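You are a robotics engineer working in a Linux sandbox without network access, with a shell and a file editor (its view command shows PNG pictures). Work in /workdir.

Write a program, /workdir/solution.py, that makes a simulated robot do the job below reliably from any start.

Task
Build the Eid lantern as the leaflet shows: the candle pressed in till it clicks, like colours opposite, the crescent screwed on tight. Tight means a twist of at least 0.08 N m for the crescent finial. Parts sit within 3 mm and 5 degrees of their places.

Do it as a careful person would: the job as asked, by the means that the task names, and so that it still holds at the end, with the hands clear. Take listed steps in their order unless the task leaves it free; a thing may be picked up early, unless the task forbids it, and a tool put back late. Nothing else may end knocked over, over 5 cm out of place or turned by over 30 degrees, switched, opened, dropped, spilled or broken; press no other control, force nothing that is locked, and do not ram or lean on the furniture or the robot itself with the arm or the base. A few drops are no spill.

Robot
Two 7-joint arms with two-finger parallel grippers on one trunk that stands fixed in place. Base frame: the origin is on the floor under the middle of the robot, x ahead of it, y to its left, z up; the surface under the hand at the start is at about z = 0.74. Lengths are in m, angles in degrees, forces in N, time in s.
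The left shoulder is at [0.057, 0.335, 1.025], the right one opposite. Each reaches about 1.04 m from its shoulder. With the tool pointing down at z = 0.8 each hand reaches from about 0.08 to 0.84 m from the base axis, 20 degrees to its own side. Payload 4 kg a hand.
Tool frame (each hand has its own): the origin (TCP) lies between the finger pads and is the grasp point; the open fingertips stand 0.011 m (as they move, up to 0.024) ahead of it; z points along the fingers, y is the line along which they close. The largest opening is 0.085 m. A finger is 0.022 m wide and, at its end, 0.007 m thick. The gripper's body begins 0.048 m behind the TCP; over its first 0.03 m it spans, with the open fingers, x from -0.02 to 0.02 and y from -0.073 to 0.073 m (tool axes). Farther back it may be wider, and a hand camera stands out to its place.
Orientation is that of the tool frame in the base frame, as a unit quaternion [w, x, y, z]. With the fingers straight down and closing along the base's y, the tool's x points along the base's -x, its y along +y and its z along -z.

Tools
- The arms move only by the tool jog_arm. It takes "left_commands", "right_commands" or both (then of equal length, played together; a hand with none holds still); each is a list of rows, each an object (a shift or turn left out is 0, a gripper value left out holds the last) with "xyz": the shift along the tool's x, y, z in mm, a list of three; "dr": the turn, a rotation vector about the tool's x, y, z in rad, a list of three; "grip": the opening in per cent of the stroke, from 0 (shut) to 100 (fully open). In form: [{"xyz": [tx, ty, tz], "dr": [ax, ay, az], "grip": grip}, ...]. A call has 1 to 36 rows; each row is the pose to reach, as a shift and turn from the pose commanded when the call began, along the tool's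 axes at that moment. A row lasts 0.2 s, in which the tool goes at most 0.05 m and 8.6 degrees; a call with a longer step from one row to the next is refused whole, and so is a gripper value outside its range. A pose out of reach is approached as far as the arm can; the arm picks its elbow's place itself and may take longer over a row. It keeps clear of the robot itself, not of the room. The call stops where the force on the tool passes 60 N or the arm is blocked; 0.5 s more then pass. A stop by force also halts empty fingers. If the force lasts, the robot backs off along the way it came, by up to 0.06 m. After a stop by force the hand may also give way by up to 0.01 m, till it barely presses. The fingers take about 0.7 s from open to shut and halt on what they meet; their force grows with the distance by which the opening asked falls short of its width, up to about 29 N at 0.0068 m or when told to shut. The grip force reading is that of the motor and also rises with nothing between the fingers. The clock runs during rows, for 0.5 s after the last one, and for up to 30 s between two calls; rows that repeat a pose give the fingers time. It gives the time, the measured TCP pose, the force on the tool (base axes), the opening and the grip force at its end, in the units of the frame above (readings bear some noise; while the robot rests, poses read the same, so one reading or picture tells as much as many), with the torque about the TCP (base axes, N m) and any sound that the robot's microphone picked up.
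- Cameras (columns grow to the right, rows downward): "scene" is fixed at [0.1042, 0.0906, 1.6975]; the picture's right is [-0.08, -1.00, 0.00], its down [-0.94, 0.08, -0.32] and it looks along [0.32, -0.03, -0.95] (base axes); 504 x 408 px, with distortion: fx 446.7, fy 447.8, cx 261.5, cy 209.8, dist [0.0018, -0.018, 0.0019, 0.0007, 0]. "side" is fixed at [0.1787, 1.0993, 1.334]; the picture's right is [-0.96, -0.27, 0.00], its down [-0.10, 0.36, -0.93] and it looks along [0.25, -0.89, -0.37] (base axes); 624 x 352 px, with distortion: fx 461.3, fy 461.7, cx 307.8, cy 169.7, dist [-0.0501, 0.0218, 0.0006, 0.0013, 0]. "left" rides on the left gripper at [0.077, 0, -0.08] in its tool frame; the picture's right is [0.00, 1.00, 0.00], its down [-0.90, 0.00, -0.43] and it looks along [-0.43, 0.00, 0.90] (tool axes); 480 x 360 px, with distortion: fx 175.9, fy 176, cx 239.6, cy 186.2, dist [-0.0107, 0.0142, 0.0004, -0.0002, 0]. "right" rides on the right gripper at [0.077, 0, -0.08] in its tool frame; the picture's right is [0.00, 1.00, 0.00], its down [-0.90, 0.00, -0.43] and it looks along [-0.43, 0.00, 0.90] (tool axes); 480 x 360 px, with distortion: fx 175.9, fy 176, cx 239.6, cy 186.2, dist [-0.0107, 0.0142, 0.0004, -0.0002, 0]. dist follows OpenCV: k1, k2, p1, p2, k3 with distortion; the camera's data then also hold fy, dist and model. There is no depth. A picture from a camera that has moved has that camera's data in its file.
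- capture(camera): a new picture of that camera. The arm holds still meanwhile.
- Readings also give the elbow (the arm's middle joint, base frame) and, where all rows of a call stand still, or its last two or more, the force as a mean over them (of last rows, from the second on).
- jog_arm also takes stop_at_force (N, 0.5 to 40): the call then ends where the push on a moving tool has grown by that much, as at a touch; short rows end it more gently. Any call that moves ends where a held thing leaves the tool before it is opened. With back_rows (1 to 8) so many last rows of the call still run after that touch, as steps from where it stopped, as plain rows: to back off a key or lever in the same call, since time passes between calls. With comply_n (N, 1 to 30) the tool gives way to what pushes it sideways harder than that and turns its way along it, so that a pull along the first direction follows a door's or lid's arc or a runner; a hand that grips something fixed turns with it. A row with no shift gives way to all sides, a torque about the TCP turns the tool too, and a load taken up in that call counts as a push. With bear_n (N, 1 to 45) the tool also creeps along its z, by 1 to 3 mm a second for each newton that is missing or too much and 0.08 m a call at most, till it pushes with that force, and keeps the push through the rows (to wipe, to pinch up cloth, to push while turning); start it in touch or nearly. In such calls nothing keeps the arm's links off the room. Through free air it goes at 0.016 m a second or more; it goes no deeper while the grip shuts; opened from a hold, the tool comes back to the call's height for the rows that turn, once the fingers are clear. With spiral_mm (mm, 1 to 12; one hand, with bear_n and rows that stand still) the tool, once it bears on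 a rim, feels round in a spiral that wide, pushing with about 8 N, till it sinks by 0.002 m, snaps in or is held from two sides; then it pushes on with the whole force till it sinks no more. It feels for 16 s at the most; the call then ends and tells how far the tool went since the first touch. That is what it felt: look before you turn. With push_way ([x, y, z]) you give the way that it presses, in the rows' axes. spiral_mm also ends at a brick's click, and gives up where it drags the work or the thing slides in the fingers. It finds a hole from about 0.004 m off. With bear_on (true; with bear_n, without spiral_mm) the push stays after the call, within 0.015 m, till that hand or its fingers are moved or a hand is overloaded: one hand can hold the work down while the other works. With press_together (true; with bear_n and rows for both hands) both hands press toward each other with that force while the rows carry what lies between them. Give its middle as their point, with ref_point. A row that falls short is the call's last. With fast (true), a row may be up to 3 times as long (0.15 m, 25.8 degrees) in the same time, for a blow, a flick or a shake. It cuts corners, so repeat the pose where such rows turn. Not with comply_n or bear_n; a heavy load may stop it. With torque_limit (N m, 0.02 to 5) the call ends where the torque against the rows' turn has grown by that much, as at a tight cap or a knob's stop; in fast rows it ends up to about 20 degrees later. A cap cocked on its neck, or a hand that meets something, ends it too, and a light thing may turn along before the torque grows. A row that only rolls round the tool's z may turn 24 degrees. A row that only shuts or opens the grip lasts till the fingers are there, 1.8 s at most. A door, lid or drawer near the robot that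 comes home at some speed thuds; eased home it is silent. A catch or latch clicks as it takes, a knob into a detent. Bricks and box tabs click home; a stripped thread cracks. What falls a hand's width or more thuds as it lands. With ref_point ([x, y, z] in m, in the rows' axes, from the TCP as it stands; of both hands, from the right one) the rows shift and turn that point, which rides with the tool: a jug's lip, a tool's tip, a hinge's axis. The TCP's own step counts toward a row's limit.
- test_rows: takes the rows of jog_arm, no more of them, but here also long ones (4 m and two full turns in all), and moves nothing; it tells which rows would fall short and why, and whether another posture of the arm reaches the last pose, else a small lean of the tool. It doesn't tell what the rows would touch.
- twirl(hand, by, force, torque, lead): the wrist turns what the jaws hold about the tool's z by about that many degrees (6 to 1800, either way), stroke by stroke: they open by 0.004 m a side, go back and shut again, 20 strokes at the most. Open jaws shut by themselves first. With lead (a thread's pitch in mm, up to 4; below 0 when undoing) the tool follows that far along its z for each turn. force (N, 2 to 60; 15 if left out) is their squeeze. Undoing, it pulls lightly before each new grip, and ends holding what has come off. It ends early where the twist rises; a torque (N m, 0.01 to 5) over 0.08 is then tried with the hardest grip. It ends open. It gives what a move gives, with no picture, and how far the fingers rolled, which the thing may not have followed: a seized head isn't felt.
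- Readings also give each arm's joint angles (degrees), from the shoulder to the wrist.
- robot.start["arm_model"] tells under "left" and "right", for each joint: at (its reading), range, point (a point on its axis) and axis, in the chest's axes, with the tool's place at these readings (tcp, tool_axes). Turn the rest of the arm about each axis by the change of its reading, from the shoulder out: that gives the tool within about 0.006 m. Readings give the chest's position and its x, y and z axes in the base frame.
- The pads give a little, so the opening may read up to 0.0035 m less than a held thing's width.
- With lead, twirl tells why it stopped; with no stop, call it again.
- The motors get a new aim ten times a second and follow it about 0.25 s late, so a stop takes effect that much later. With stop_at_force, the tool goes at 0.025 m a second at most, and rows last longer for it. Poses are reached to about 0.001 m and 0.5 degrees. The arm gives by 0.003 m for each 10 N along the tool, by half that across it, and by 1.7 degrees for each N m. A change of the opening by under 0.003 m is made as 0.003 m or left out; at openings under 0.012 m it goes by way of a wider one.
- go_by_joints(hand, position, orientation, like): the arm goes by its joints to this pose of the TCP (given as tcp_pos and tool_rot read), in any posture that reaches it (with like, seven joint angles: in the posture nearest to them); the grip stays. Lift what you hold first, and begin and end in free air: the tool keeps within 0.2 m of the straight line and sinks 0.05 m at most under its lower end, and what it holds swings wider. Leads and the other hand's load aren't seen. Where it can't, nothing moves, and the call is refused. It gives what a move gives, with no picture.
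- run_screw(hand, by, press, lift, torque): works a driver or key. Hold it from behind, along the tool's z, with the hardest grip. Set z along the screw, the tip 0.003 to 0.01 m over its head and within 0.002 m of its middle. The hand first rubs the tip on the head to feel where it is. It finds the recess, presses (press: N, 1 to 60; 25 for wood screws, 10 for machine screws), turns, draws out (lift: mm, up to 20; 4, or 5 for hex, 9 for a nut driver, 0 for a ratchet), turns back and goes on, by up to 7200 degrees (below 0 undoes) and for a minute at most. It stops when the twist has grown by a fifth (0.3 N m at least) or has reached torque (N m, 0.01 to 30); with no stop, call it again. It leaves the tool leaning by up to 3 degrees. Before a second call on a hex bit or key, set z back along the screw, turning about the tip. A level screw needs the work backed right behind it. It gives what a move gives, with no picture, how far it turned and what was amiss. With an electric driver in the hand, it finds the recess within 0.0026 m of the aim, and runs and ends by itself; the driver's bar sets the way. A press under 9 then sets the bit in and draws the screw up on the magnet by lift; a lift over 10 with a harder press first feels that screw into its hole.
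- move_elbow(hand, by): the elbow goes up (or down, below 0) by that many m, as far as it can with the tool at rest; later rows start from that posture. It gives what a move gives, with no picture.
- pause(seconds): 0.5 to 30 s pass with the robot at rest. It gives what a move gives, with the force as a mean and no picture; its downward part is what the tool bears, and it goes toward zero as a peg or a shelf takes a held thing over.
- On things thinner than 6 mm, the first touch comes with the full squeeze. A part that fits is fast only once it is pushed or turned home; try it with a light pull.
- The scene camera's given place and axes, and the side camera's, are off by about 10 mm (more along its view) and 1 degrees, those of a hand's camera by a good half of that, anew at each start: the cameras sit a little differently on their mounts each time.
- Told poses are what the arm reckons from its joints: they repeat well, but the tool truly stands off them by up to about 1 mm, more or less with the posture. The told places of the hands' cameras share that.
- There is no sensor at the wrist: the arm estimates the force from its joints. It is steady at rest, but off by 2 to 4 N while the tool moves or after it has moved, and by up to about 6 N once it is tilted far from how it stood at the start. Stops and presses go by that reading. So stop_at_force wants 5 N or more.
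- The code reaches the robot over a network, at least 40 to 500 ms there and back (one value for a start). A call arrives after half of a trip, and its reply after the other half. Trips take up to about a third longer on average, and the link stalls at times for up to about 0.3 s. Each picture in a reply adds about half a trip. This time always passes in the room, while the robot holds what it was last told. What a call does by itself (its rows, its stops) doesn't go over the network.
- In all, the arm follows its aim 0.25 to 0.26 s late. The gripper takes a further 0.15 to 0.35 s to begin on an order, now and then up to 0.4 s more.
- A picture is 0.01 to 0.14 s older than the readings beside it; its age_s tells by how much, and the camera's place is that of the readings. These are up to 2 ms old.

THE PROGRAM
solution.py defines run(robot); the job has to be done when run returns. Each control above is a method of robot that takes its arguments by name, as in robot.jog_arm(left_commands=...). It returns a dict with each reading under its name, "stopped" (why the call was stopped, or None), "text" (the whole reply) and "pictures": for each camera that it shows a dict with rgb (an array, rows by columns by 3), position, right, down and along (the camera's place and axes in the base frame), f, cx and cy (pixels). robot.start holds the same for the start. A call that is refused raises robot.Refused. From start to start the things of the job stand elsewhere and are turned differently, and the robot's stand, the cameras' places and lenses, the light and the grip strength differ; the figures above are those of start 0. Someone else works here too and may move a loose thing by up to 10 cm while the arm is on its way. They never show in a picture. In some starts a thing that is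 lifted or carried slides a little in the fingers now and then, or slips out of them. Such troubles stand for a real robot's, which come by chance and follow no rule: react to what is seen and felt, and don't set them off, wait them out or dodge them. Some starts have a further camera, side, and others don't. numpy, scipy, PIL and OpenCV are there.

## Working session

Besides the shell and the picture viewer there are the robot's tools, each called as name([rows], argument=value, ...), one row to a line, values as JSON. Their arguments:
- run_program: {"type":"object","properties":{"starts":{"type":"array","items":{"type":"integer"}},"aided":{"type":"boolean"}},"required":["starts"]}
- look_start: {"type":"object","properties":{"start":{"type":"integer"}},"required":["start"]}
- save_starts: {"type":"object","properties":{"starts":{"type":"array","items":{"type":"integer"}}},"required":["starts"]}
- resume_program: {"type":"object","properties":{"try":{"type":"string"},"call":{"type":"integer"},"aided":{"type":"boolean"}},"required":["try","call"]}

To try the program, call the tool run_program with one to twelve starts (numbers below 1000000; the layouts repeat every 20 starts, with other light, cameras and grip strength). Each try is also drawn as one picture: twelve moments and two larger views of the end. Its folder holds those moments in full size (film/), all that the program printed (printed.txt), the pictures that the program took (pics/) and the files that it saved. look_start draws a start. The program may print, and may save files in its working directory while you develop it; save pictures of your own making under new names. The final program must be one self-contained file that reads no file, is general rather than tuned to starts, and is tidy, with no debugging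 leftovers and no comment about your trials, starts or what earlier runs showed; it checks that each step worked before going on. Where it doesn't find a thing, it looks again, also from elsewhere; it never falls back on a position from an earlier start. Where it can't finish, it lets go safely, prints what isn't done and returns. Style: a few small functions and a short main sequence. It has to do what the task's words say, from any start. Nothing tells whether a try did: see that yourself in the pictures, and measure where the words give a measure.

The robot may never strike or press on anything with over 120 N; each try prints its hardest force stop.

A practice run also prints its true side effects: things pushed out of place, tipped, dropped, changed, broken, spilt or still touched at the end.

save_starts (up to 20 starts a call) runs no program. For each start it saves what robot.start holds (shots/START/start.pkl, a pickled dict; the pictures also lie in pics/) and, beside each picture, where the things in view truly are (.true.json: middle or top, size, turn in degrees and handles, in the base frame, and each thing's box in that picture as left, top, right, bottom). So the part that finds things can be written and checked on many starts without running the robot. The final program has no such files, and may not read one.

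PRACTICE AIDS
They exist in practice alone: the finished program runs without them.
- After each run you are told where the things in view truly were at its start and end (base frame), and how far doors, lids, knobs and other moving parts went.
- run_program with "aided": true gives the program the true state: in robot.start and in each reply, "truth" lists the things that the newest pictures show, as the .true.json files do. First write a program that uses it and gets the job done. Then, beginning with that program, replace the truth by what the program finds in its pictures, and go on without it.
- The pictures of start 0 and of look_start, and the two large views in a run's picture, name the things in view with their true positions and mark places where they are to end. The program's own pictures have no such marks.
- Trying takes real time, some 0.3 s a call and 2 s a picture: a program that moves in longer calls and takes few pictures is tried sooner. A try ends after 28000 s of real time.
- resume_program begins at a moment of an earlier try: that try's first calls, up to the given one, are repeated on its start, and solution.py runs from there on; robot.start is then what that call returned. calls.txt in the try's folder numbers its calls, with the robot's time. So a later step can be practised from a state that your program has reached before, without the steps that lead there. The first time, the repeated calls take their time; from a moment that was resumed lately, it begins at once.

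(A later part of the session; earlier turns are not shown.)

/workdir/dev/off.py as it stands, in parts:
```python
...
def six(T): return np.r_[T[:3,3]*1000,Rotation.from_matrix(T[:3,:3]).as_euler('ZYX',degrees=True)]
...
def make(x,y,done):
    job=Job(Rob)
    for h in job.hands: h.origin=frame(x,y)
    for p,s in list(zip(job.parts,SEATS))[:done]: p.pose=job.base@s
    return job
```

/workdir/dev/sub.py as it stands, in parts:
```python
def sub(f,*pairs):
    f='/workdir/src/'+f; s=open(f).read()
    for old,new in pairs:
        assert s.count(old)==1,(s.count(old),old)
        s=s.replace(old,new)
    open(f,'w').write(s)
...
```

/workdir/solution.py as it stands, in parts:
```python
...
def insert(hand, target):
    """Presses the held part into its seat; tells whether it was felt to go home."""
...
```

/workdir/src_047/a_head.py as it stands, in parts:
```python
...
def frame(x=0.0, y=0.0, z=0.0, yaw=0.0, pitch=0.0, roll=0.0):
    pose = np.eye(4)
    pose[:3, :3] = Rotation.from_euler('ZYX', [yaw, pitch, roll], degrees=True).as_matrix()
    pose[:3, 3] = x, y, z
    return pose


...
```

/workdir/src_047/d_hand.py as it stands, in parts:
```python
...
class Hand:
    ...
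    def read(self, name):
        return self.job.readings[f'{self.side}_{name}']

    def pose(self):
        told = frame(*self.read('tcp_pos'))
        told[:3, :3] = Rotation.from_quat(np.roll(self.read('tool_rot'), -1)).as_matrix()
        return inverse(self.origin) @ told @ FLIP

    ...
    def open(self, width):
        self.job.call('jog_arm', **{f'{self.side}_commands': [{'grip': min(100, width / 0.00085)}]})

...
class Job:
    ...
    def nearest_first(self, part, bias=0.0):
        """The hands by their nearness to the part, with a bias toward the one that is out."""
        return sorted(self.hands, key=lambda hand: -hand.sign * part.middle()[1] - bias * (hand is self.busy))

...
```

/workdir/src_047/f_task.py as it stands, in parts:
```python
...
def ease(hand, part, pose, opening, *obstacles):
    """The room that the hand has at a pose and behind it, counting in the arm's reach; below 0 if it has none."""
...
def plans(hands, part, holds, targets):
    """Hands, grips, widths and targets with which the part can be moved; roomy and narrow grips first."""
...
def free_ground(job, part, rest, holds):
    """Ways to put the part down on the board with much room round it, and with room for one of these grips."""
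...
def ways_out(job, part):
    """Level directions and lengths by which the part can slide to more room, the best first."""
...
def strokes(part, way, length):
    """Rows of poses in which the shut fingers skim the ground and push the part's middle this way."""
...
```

```bash
cd /workdir && cat > /tmp/t.py <<'E'
exec(open('/workdir/dev/off.py').read())
import time
for base,six_ in [((0.417,-0.043),(-26.4,-116,759,-8.9,5.2,89.9)),((0.417,-0.043),(-27.6,-117.7,759,-4.8,0.1,90)),((0.417,-0.043),(-24.8,-113.8,759,-9.7,0,90))]:
    job=make(*base,10); p=job.finial
    p.pose=frame(*np.array(six_[:3])/1000,*six_[3:])
    t=time.time()
    targets = free_ground(job, p, p.rests[0][0], p.righting)
    b=plans(job.hands,p,p.shifting,[t_@u for t_ in targets for u in p.alike])
    print('case',six_,len(b),round(time.time()-t,1),[six(p.pose@x[1]) for x in b[:1]])
    n=0
    for way,length in ways_out(job,p):
        for stroke,hand in itertools.product(strokes(p,way,length),job.nearest_first(p)):
            if all(ease(hand,p,pose,0)>0.003 for pose in stroke):
                print('   shove',hand.side,way,round(length,3),six(stroke[0]),round(time.time()-t,1)); n+=1; break
        if n>2: break
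E
python3 /tmp/t.py; awk '$1>225 {printf "%s %s %s | ", $1,$2,$4} NR%10==0 && $1>225{print ""}' runs/048_start77/calls.txt; grep -n "yaw=90\|yaw=yaw" src/b_shapes.py; grep -n "width > part\|narrow" src/f_task.py; grep -n "side_grips(" src/*.py
```

```text
case (-26.4, -116, 759, -8.9, 5.2, 89.9) 0 3.7 []
   shove right [-1.  0.  0.] 0.1 [   5.6 -134.8  787.3  180.     0.     0. ] 4.2
   shove right [-0.8 -0.6  0. ] 0.1 [   7.9 -114.4  788.9 -140.     0.   -20. ] 5.0
   shove left [-0.9 -0.3  0. ] 0.1 [   7.8 -121.2  787.3   80.     0.     0. ] 5.5
case (-27.6, -117.7, 759, -4.8, 0.1, 90) 81 4.8 [array([ -33.5, -126.2,  778.3,   85.2,    0. ,  -14.9])]
   shove left [-0.9 -0.3  0. ] 0.1 [   6.3 -123.7  787.3   80.     0.     0. ] 5.3
   shove right [-0.8 -0.6  0. ] 0.1 [   7.3 -116.9  788.9 -140.     0.   -20. ] 6.2
   shove right [-1.  0.  0.] 0.1 [   3.4 -136.6  787.3  180.     0.     0. ] 6.6
case (-24.8, -113.8, 759, -9.7, 0, 90) 46 4.2 [array([ -31.4, -121.8,  778.3,   80.3,    0. ,  -15. ])]
   shove left [-0.9 -0.3  0. ] 0.1 [   8.4 -119.3  787.3   80.     0.     0. ] 4.7
   shove right [-0.8 -0.6  0. ] 0.1 [   8.7 -112.7  788.9 -140.     0.   -20. ] 5.6
   shove right [-1.  0.  0.] 0.1 [   6.  -132.5  787.3  180.     0.     0. ] 6.0
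226 424.8 jog_arm | 227 424.9 capture | 228 427.2 jog_arm | 229 427.3 capture | 230 429.0 test_rows | 
231 434.3 jog_arm | 232 435.6 jog_arm | 233 438.6 jog_arm | 234 438.8 capture | 235 440.9 jog_arm | 236 444.1 jog_arm | 237 444.3 capture | 238 445.3 jog_arm | 239 446.8 jog_arm | 240 449.3 jog_arm | 
241 451.5 jog_arm | 242 453.0 jog_arm | 243 457.6 jog_arm | 244 457.8 test_rows | 245 460.5 jog_arm | 246 460.6 capture | 247 462.8 jog_arm | 248 463.0 capture | 249 476.5 jog_arm | 250 476.7 test_rows | 
251 484.9 jog_arm | 252 486.2 jog_arm | 253 489.3 jog_arm | 254 489.5 capture | 255 491.4 jog_arm | 256 494.9 jog_arm | 257 495.0 capture | 258 496.7 jog_arm | 259 499.6 jog_arm | 260 501.8 jog_arm | 
261 503.2 jog_arm | 262 504.3 jog_arm | 263 504.6 test_rows | 264 508.5 jog_arm | 265 508.6 capture | 266 511.7 jog_arm | 267 511.9 capture | 268 514.8 test_rows | 269 518.9 jog_arm | 270 519.8 jog_arm | 
271 522.9 jog_arm | 272 523.1 capture | 273 524.7 jog_arm | 274 529.6 jog_arm | 275 529.7 capture | 276 531.4 jog_arm | 277 534.0 jog_arm | 278 536.1 jog_arm | 279 537.4 jog_arm | 280 537.7 test_rows | 
281 537.9 test_rows | 282 543.1 jog_arm | 283 543.3 capture | 284 546.1 jog_arm | 285 546.2 capture | 286 552.0 jog_arm | 287 552.2 test_rows | 288 558.0 jog_arm | 289 559.3 jog_arm | 290 562.3 jog_arm | 
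291 562.5 capture | 292 564.6 jog_arm | 293 569.3 jog_arm | 294 569.5 capture | 295 571.1 jog_arm | 296 573.6 jog_arm | 297 575.1 jog_arm | 298 625.0 twirl | 299 628.9 jog_arm | 300 630.3 jog_arm | 
301 681.1 twirl | 302 685.0 jog_arm | 303 686.6 jog_arm | 304 737.9 twirl | 305 741.8 jog_arm | 306 743.2 jog_arm | 307 755.3 twirl | 308 759.2 jog_arm | 309 760.2 jog_arm | 310 772.2 twirl | 
311 776.0 jog_arm | 312 777.1 jog_arm | 313 778.3 jog_arm | 314 778.6 test_rows | 315 780.5 jog_arm | 316 780.6 capture | 317 782.8 jog_arm | 318 782.9 capture | 319 786.8 jog_arm | 101:def side_grips(width, sides, heights, pasts, pitches=(0,), yaw=90):
104:            for grip in grips(width, turn @ frame(z=z, roll=-90) @ frame(yaw=yaw), 180, pitches, past)]
174:         *[frame(yaw=yaw) @ frame(y=0.041) for yaw in (-90, 90, 0, 180)], frame(z=0.104), frame(z=0.160)]
23:    """Hands, grips, widths and targets with which the part can be moved; roomy and narrow grips first."""
29:                  effort(hand, pose) + 0.01 * (width > part.grips[0][1]), grip, width) for pose, grip, width in holds]
src/b_shapes.py:101:def side_grips(width, sides, heights, pasts, pitches=(0,), yaw=90):
src/b_shapes.py:138:        righting=side_grips(0.016, 90, (0.04, 0.02), (0.005,)),
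src/b_shapes.py:139:        shifting=side_grips(0.016, 90, (0.05, 0.02, 0.085), (0.005,), TILTS))
src/b_shapes.py:149:        righting=side_grips(0.072, 180, (0.045, 0.035, 0.02), (0.006, 0.0025)),
src/b_shapes.py:150:        shifting=(side_grips(0.072, 180, (0.05, 0.035, 0.02, 0.07, 0.088), (0.006, 0.0025), TILTS)
src/b_shapes.py:170:        shifting=side_grips(0.026, 15, (0.009,), (0.006, 0.0035), TILTS))
```

```bash
cd /workdir && python3 - <<'E'
import sys; sys.path.insert(0,'dev')
from sub import *
sub('b_shapes.py',('pitches=(0,), yaw=90):','pitches=(0,)):'),('@ frame(yaw=yaw), 180, pitches, past)]','@ frame(yaw=90), 180, pitches, past)]'))
E
python3 dev/mk.py final && python3 dev/lint.py | grep -v "undefined top"; awk 'length>120' solution.py; diff sol_047.py solution.py; cp solution.py sol_049.py
```

```text
1300 lines
unused globals ['run']
212c212
< def side_grips(width, sides, heights, pasts, pitches=(0,), yaw=90):
---
> def side_grips(width, sides, heights, pasts, pitches=(0,)):
215c215
<             for grip in grips(width, turn @ frame(z=z, roll=-90) @ frame(yaw=yaw), 180, pitches, past)]
---
>             for grip in grips(width, turn @ frame(z=z, roll=-90) @ frame(yaw=90), 180, pitches, past)]
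281,282c281
<         shifting=(side_grips(0.026, 15, (0.009,), (0.006, 0.0035), TILTS)
<                   + side_grips(0.037, 180, (0.019,), (0.005, 0.0025), yaw=0)))
---
>         shifting=side_grips(0.026, 15, (0.009,), (0.006, 0.0035), TILTS))
```

run_program(starts=[98,97], aided=false)

```text
start 98: the program ran to its end; ended at 744 s after 325 calls; force stops 0; side effects: none; picture: runs/049_start98/film.png
truly, at the start (base frame, m): corner post middle [0.422, 0.227, 0.812], turned -90.0 degrees; corner post middle [0.422, 0.162, 0.812], turned -90.0 degrees; corner post middle [0.492, 0.227, 0.812], turned -90.0 degrees; corner post middle [0.492, 0.162, 0.812], turned -90.0 degrees; red window pane middle [0.422, -0.213, 0.797], turned -90.0 degrees; blue window pane middle [0.422, -0.313, 0.797], turned -90.0 degrees; red window pane middle [0.492, -0.313, 0.797], turned -90.0 degrees; blue window pane middle [0.492, -0.213, 0.797], turned -90.0 degrees; lantern roof middle [0.283, 0.192, 0.778], turned 139.0 degrees; battery candle middle [0.236, 0.033, 0.764], turned -64.0 degrees; crescent finial middle [0.388, -0.178, 0.759], turned -8.0 degrees; leaflet middle [0.702, 0.016, 0.873], turned -98.0 degrees; lantern base middle [0.417, -0.043, 0.759], turned -90.0 degrees; lantern jig middle [0.377, -0.043, 0.751], turned -90.0 degrees
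truly, at the end (base frame, m): corner post middle [0.458, -0.002, 0.816], turned 180.0 degrees; corner post middle [0.458, -0.084, 0.816], turned -90.0 degrees; corner post middle [0.376, -0.002, 0.816], turned -90.0 degrees; corner post middle [0.376, -0.084, 0.816], turned -91.0 degrees; red window pane middle [0.458, -0.043, 0.817], turned -90.0 degrees; blue window pane middle [0.417, -0.084, 0.817], turned 180.0 degrees; red window pane middle [0.376, -0.043, 0.817], turned -90.0 degrees; blue window pane middle [0.418, -0.002, 0.817], turned 180.0 degrees; lantern roof middle [0.417, -0.043, 0.902], turned -180.0 degrees; battery candle middle [0.417, -0.043, 0.785], turned -71.0 degrees; crescent finial middle [0.417, -0.043, 0.945], turned -61.0 degrees
The lantern is built.

start 97: the program ran to its end; ended at 890 s after 393 calls; force stops 0; side effects: none; picture: runs/049_start97/film.png
truly, at the start (base frame, m): corner post middle [0.422, 0.327, 0.812], turned -90.0 degrees; corner post middle [0.422, 0.262, 0.812], turned -90.0 degrees; corner post middle [0.492, 0.327, 0.812], turned -90.0 degrees; corner post middle [0.492, 0.262, 0.812], turned -90.0 degrees; red window pane middle [0.422, -0.113, 0.797], turned -90.0 degrees; blue window pane middle [0.422, -0.213, 0.797], turned -90.0 degrees; red window pane middle [0.492, -0.213, 0.797], turned -90.0 degrees; blue window pane middle [0.492, -0.113, 0.797], turned -90.0 degrees; lantern roof middle [0.324, 0.286, 0.778], turned 122.0 degrees; battery candle middle [0.304, 0.051, 0.764], turned -149.0 degrees; crescent finial middle [0.213, -0.134, 0.753], turned 15.0 degrees; leaflet middle [0.708, -0.033, 0.873], turned -81.0 degrees; lantern base middle [0.417, 0.057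, 0.759], turned -90.0 degrees; lantern jig middle [0.377, 0.057, 0.751], turned -90.0 degrees
truly, at the end (base frame, m): corner post middle [0.458, 0.097, 0.816], turned -90.0 degrees; corner post middle [0.458, 0.015, 0.816], turned -91.0 degrees; corner post middle [0.376, 0.099, 0.816], turned -90.0 degrees; corner post middle [0.375, 0.017, 0.816], turned -90.0 degrees; red window pane middle [0.458, 0.056, 0.817], turned -91.0 degrees; blue window pane middle [0.417, 0.016, 0.817], turned 179.0 degrees; red window pane middle [0.376, 0.057, 0.817], turned -91.0 degrees; blue window pane middle [0.418, 0.098, 0.817], turned 179.0 degrees; lantern roof middle [0.417, 0.057, 0.902], turned 89.0 degrees; battery candle middle [0.417, 0.057, 0.785], turned -152.0 degrees; crescent finial middle [0.417, 0.057, 0.945], turned 60.0 degrees
The lantern is built.
```

```bash
cd /workdir; cmp solution.py sol_049.py && echo same; python3 - <<'E'
import glob,cv2,numpy as np
for run in ['047_start73','048_start75','048_start94','049_start97','049_start98']:
    caps=[int(l.split()[0]) for l in open(f'runs/{run}/calls.txt') if 'capture' in l]
    pics=sorted(f for f in glob.glob(f'runs/{run}/pics/*.png') if '/000_' not in f)
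    ims=[]
    for c,f in list(zip(caps,pics))[19:]:
        im=cv2.resize(np.ascontiguousarray(cv2.imread(f)[::-1,::-1][40:,60:420]),(180,160),interpolation=cv2.INTER_AREA)
        cv2.putText(im,str(c),(2,11),0,0.4,(0,255,255),1); ims.append(im)
    while len(ims)%11: ims.append(0*ims[0])
    cv2.imwrite(f'v/s_{run}.png',np.vstack([np.hstack(ims[k:k+11]) for k in range(0,len(ims),11)]))
E
```

```text
same
```

View /workdir/v/s_049_start97.png

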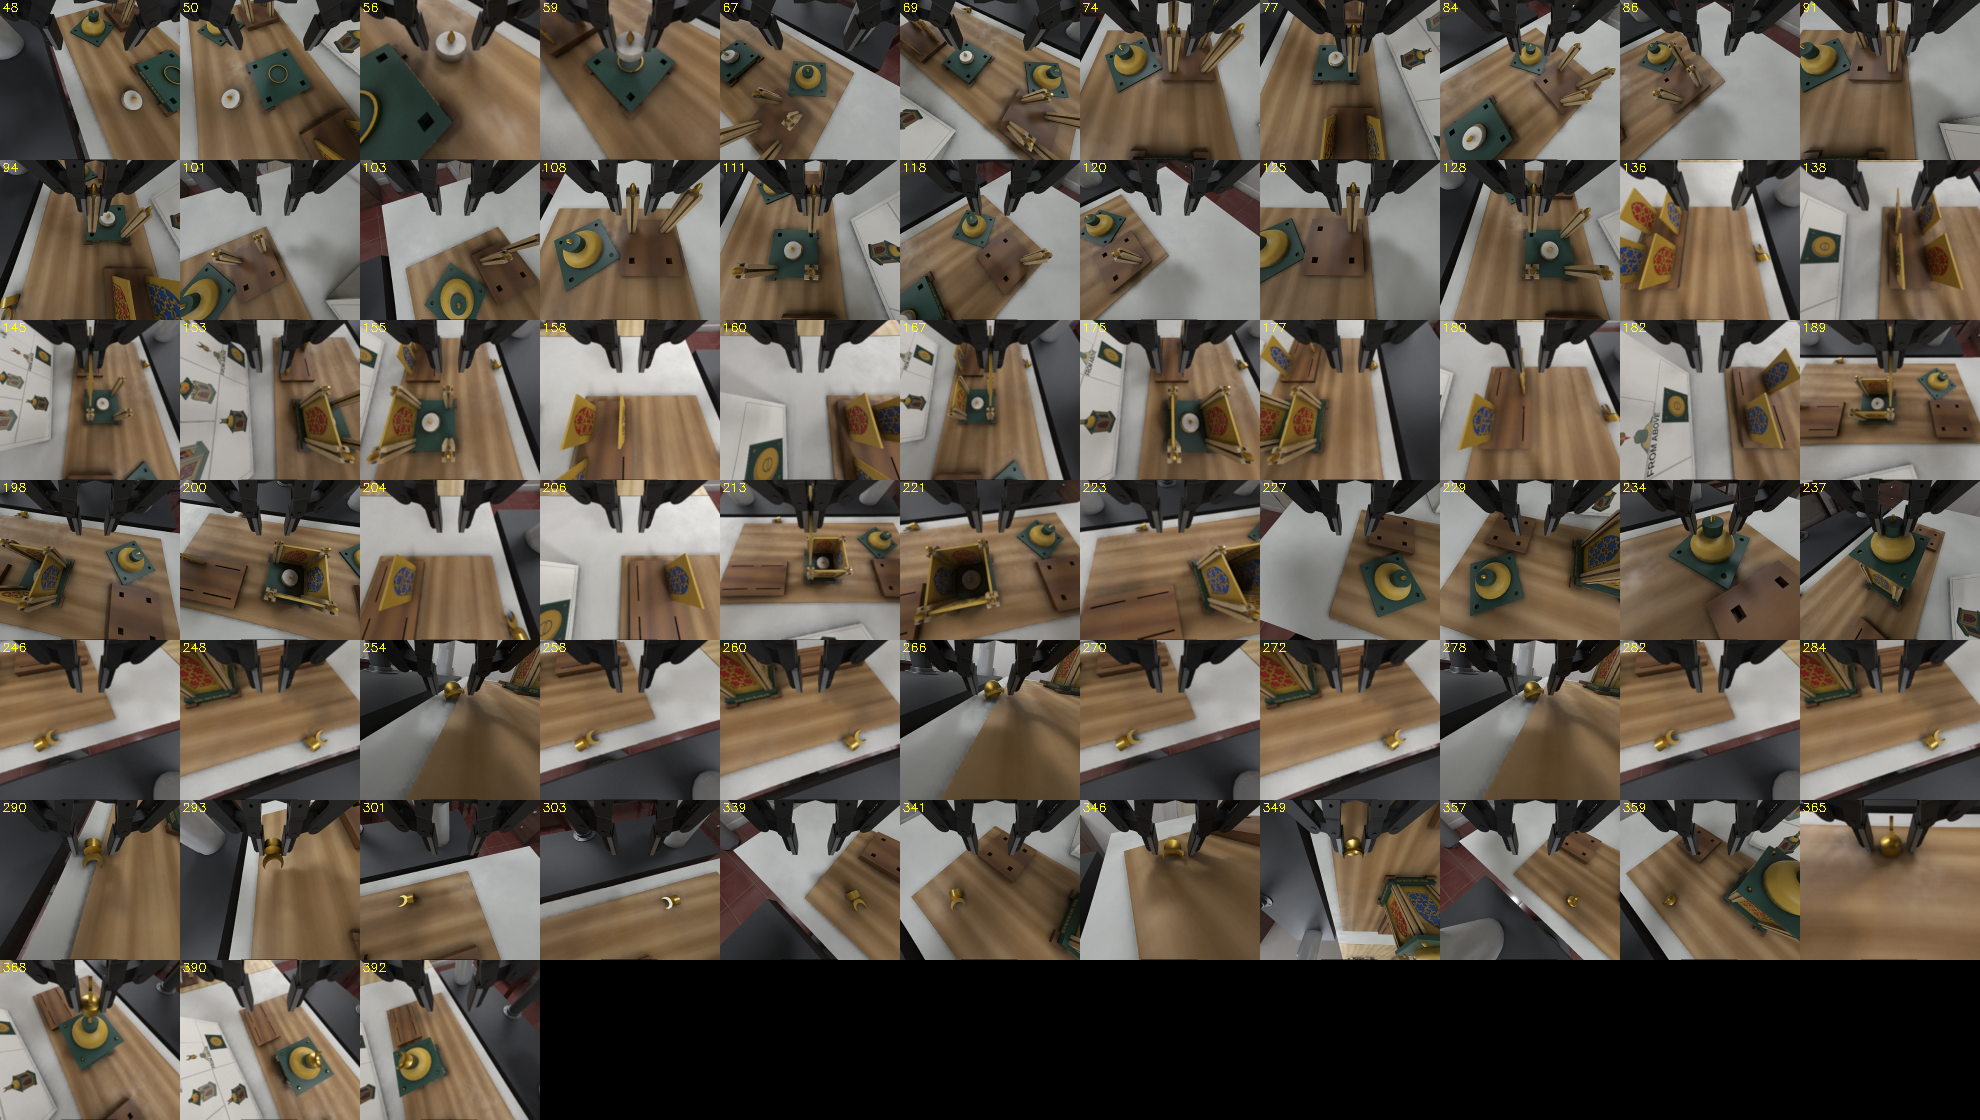

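View /workdir/v/s_047_start73.png

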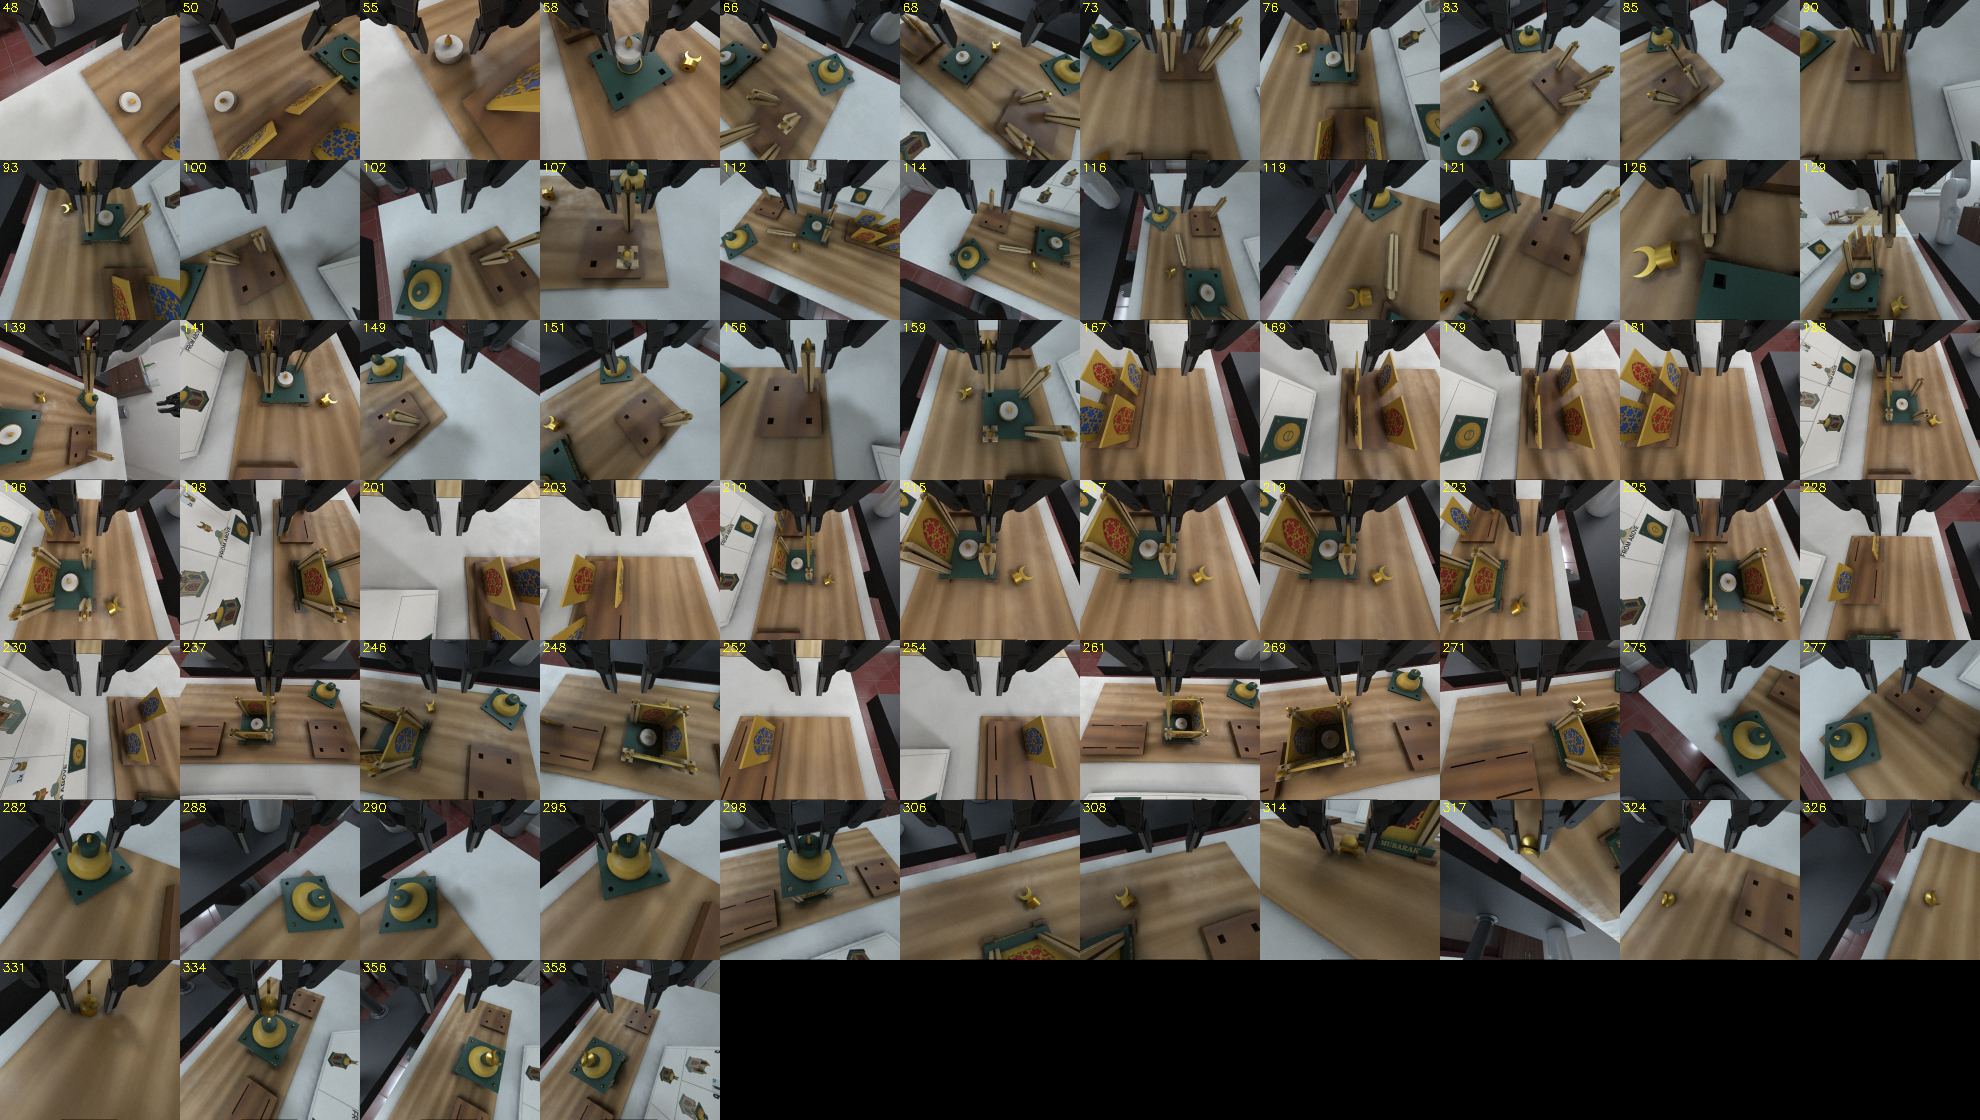

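View /workdir/v/s_048_start75.png

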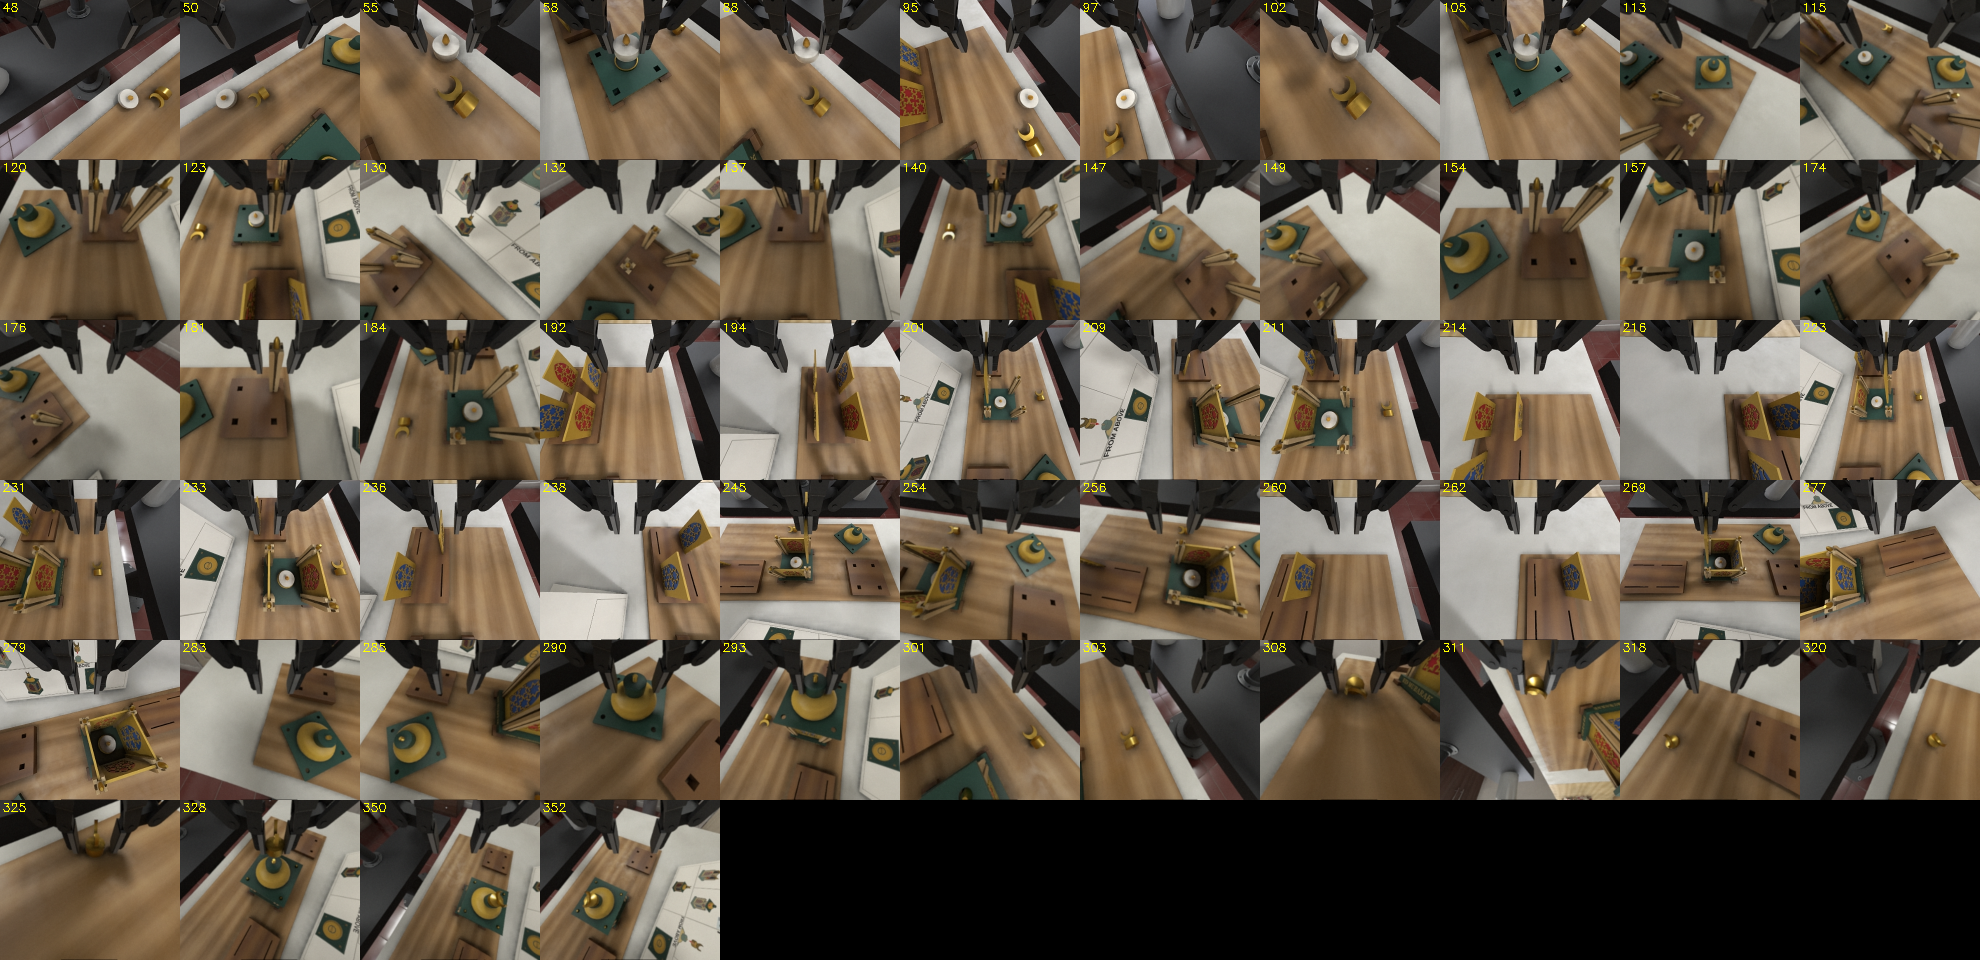

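View /workdir/v/s_048_start94.png

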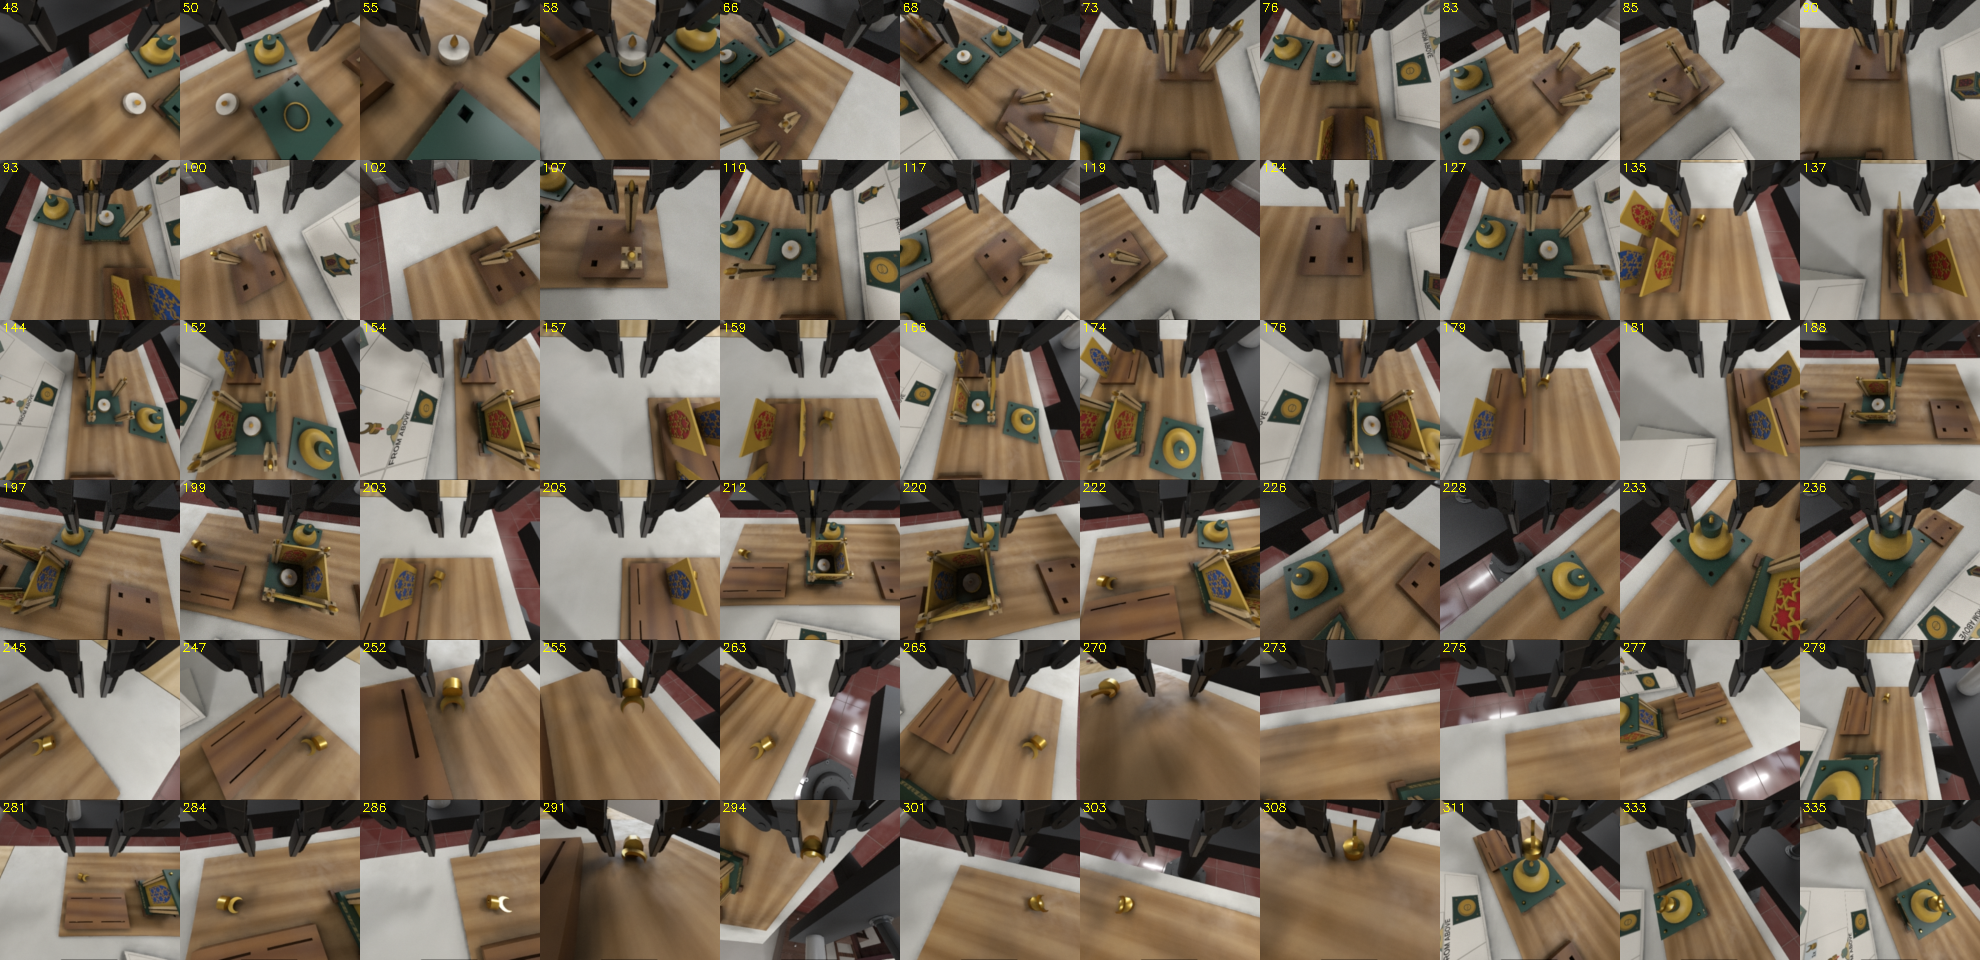

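View /workdir/v/s_049_start98.png

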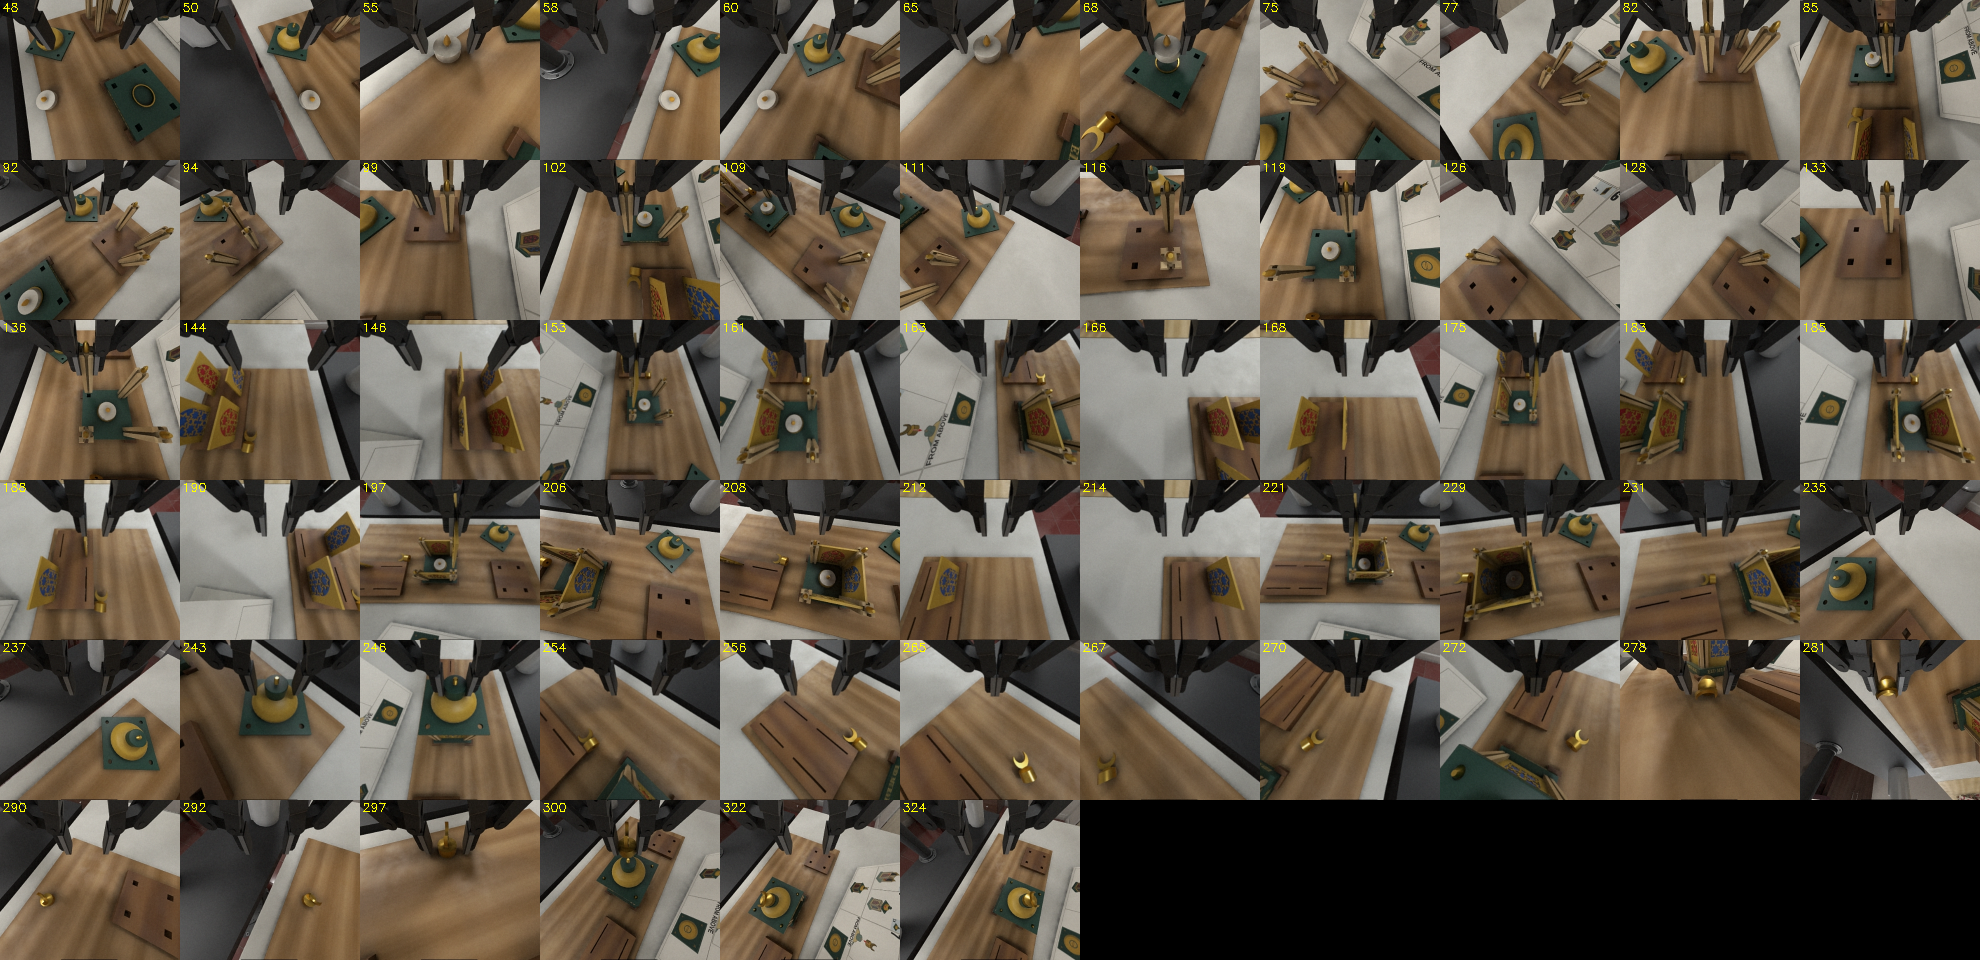

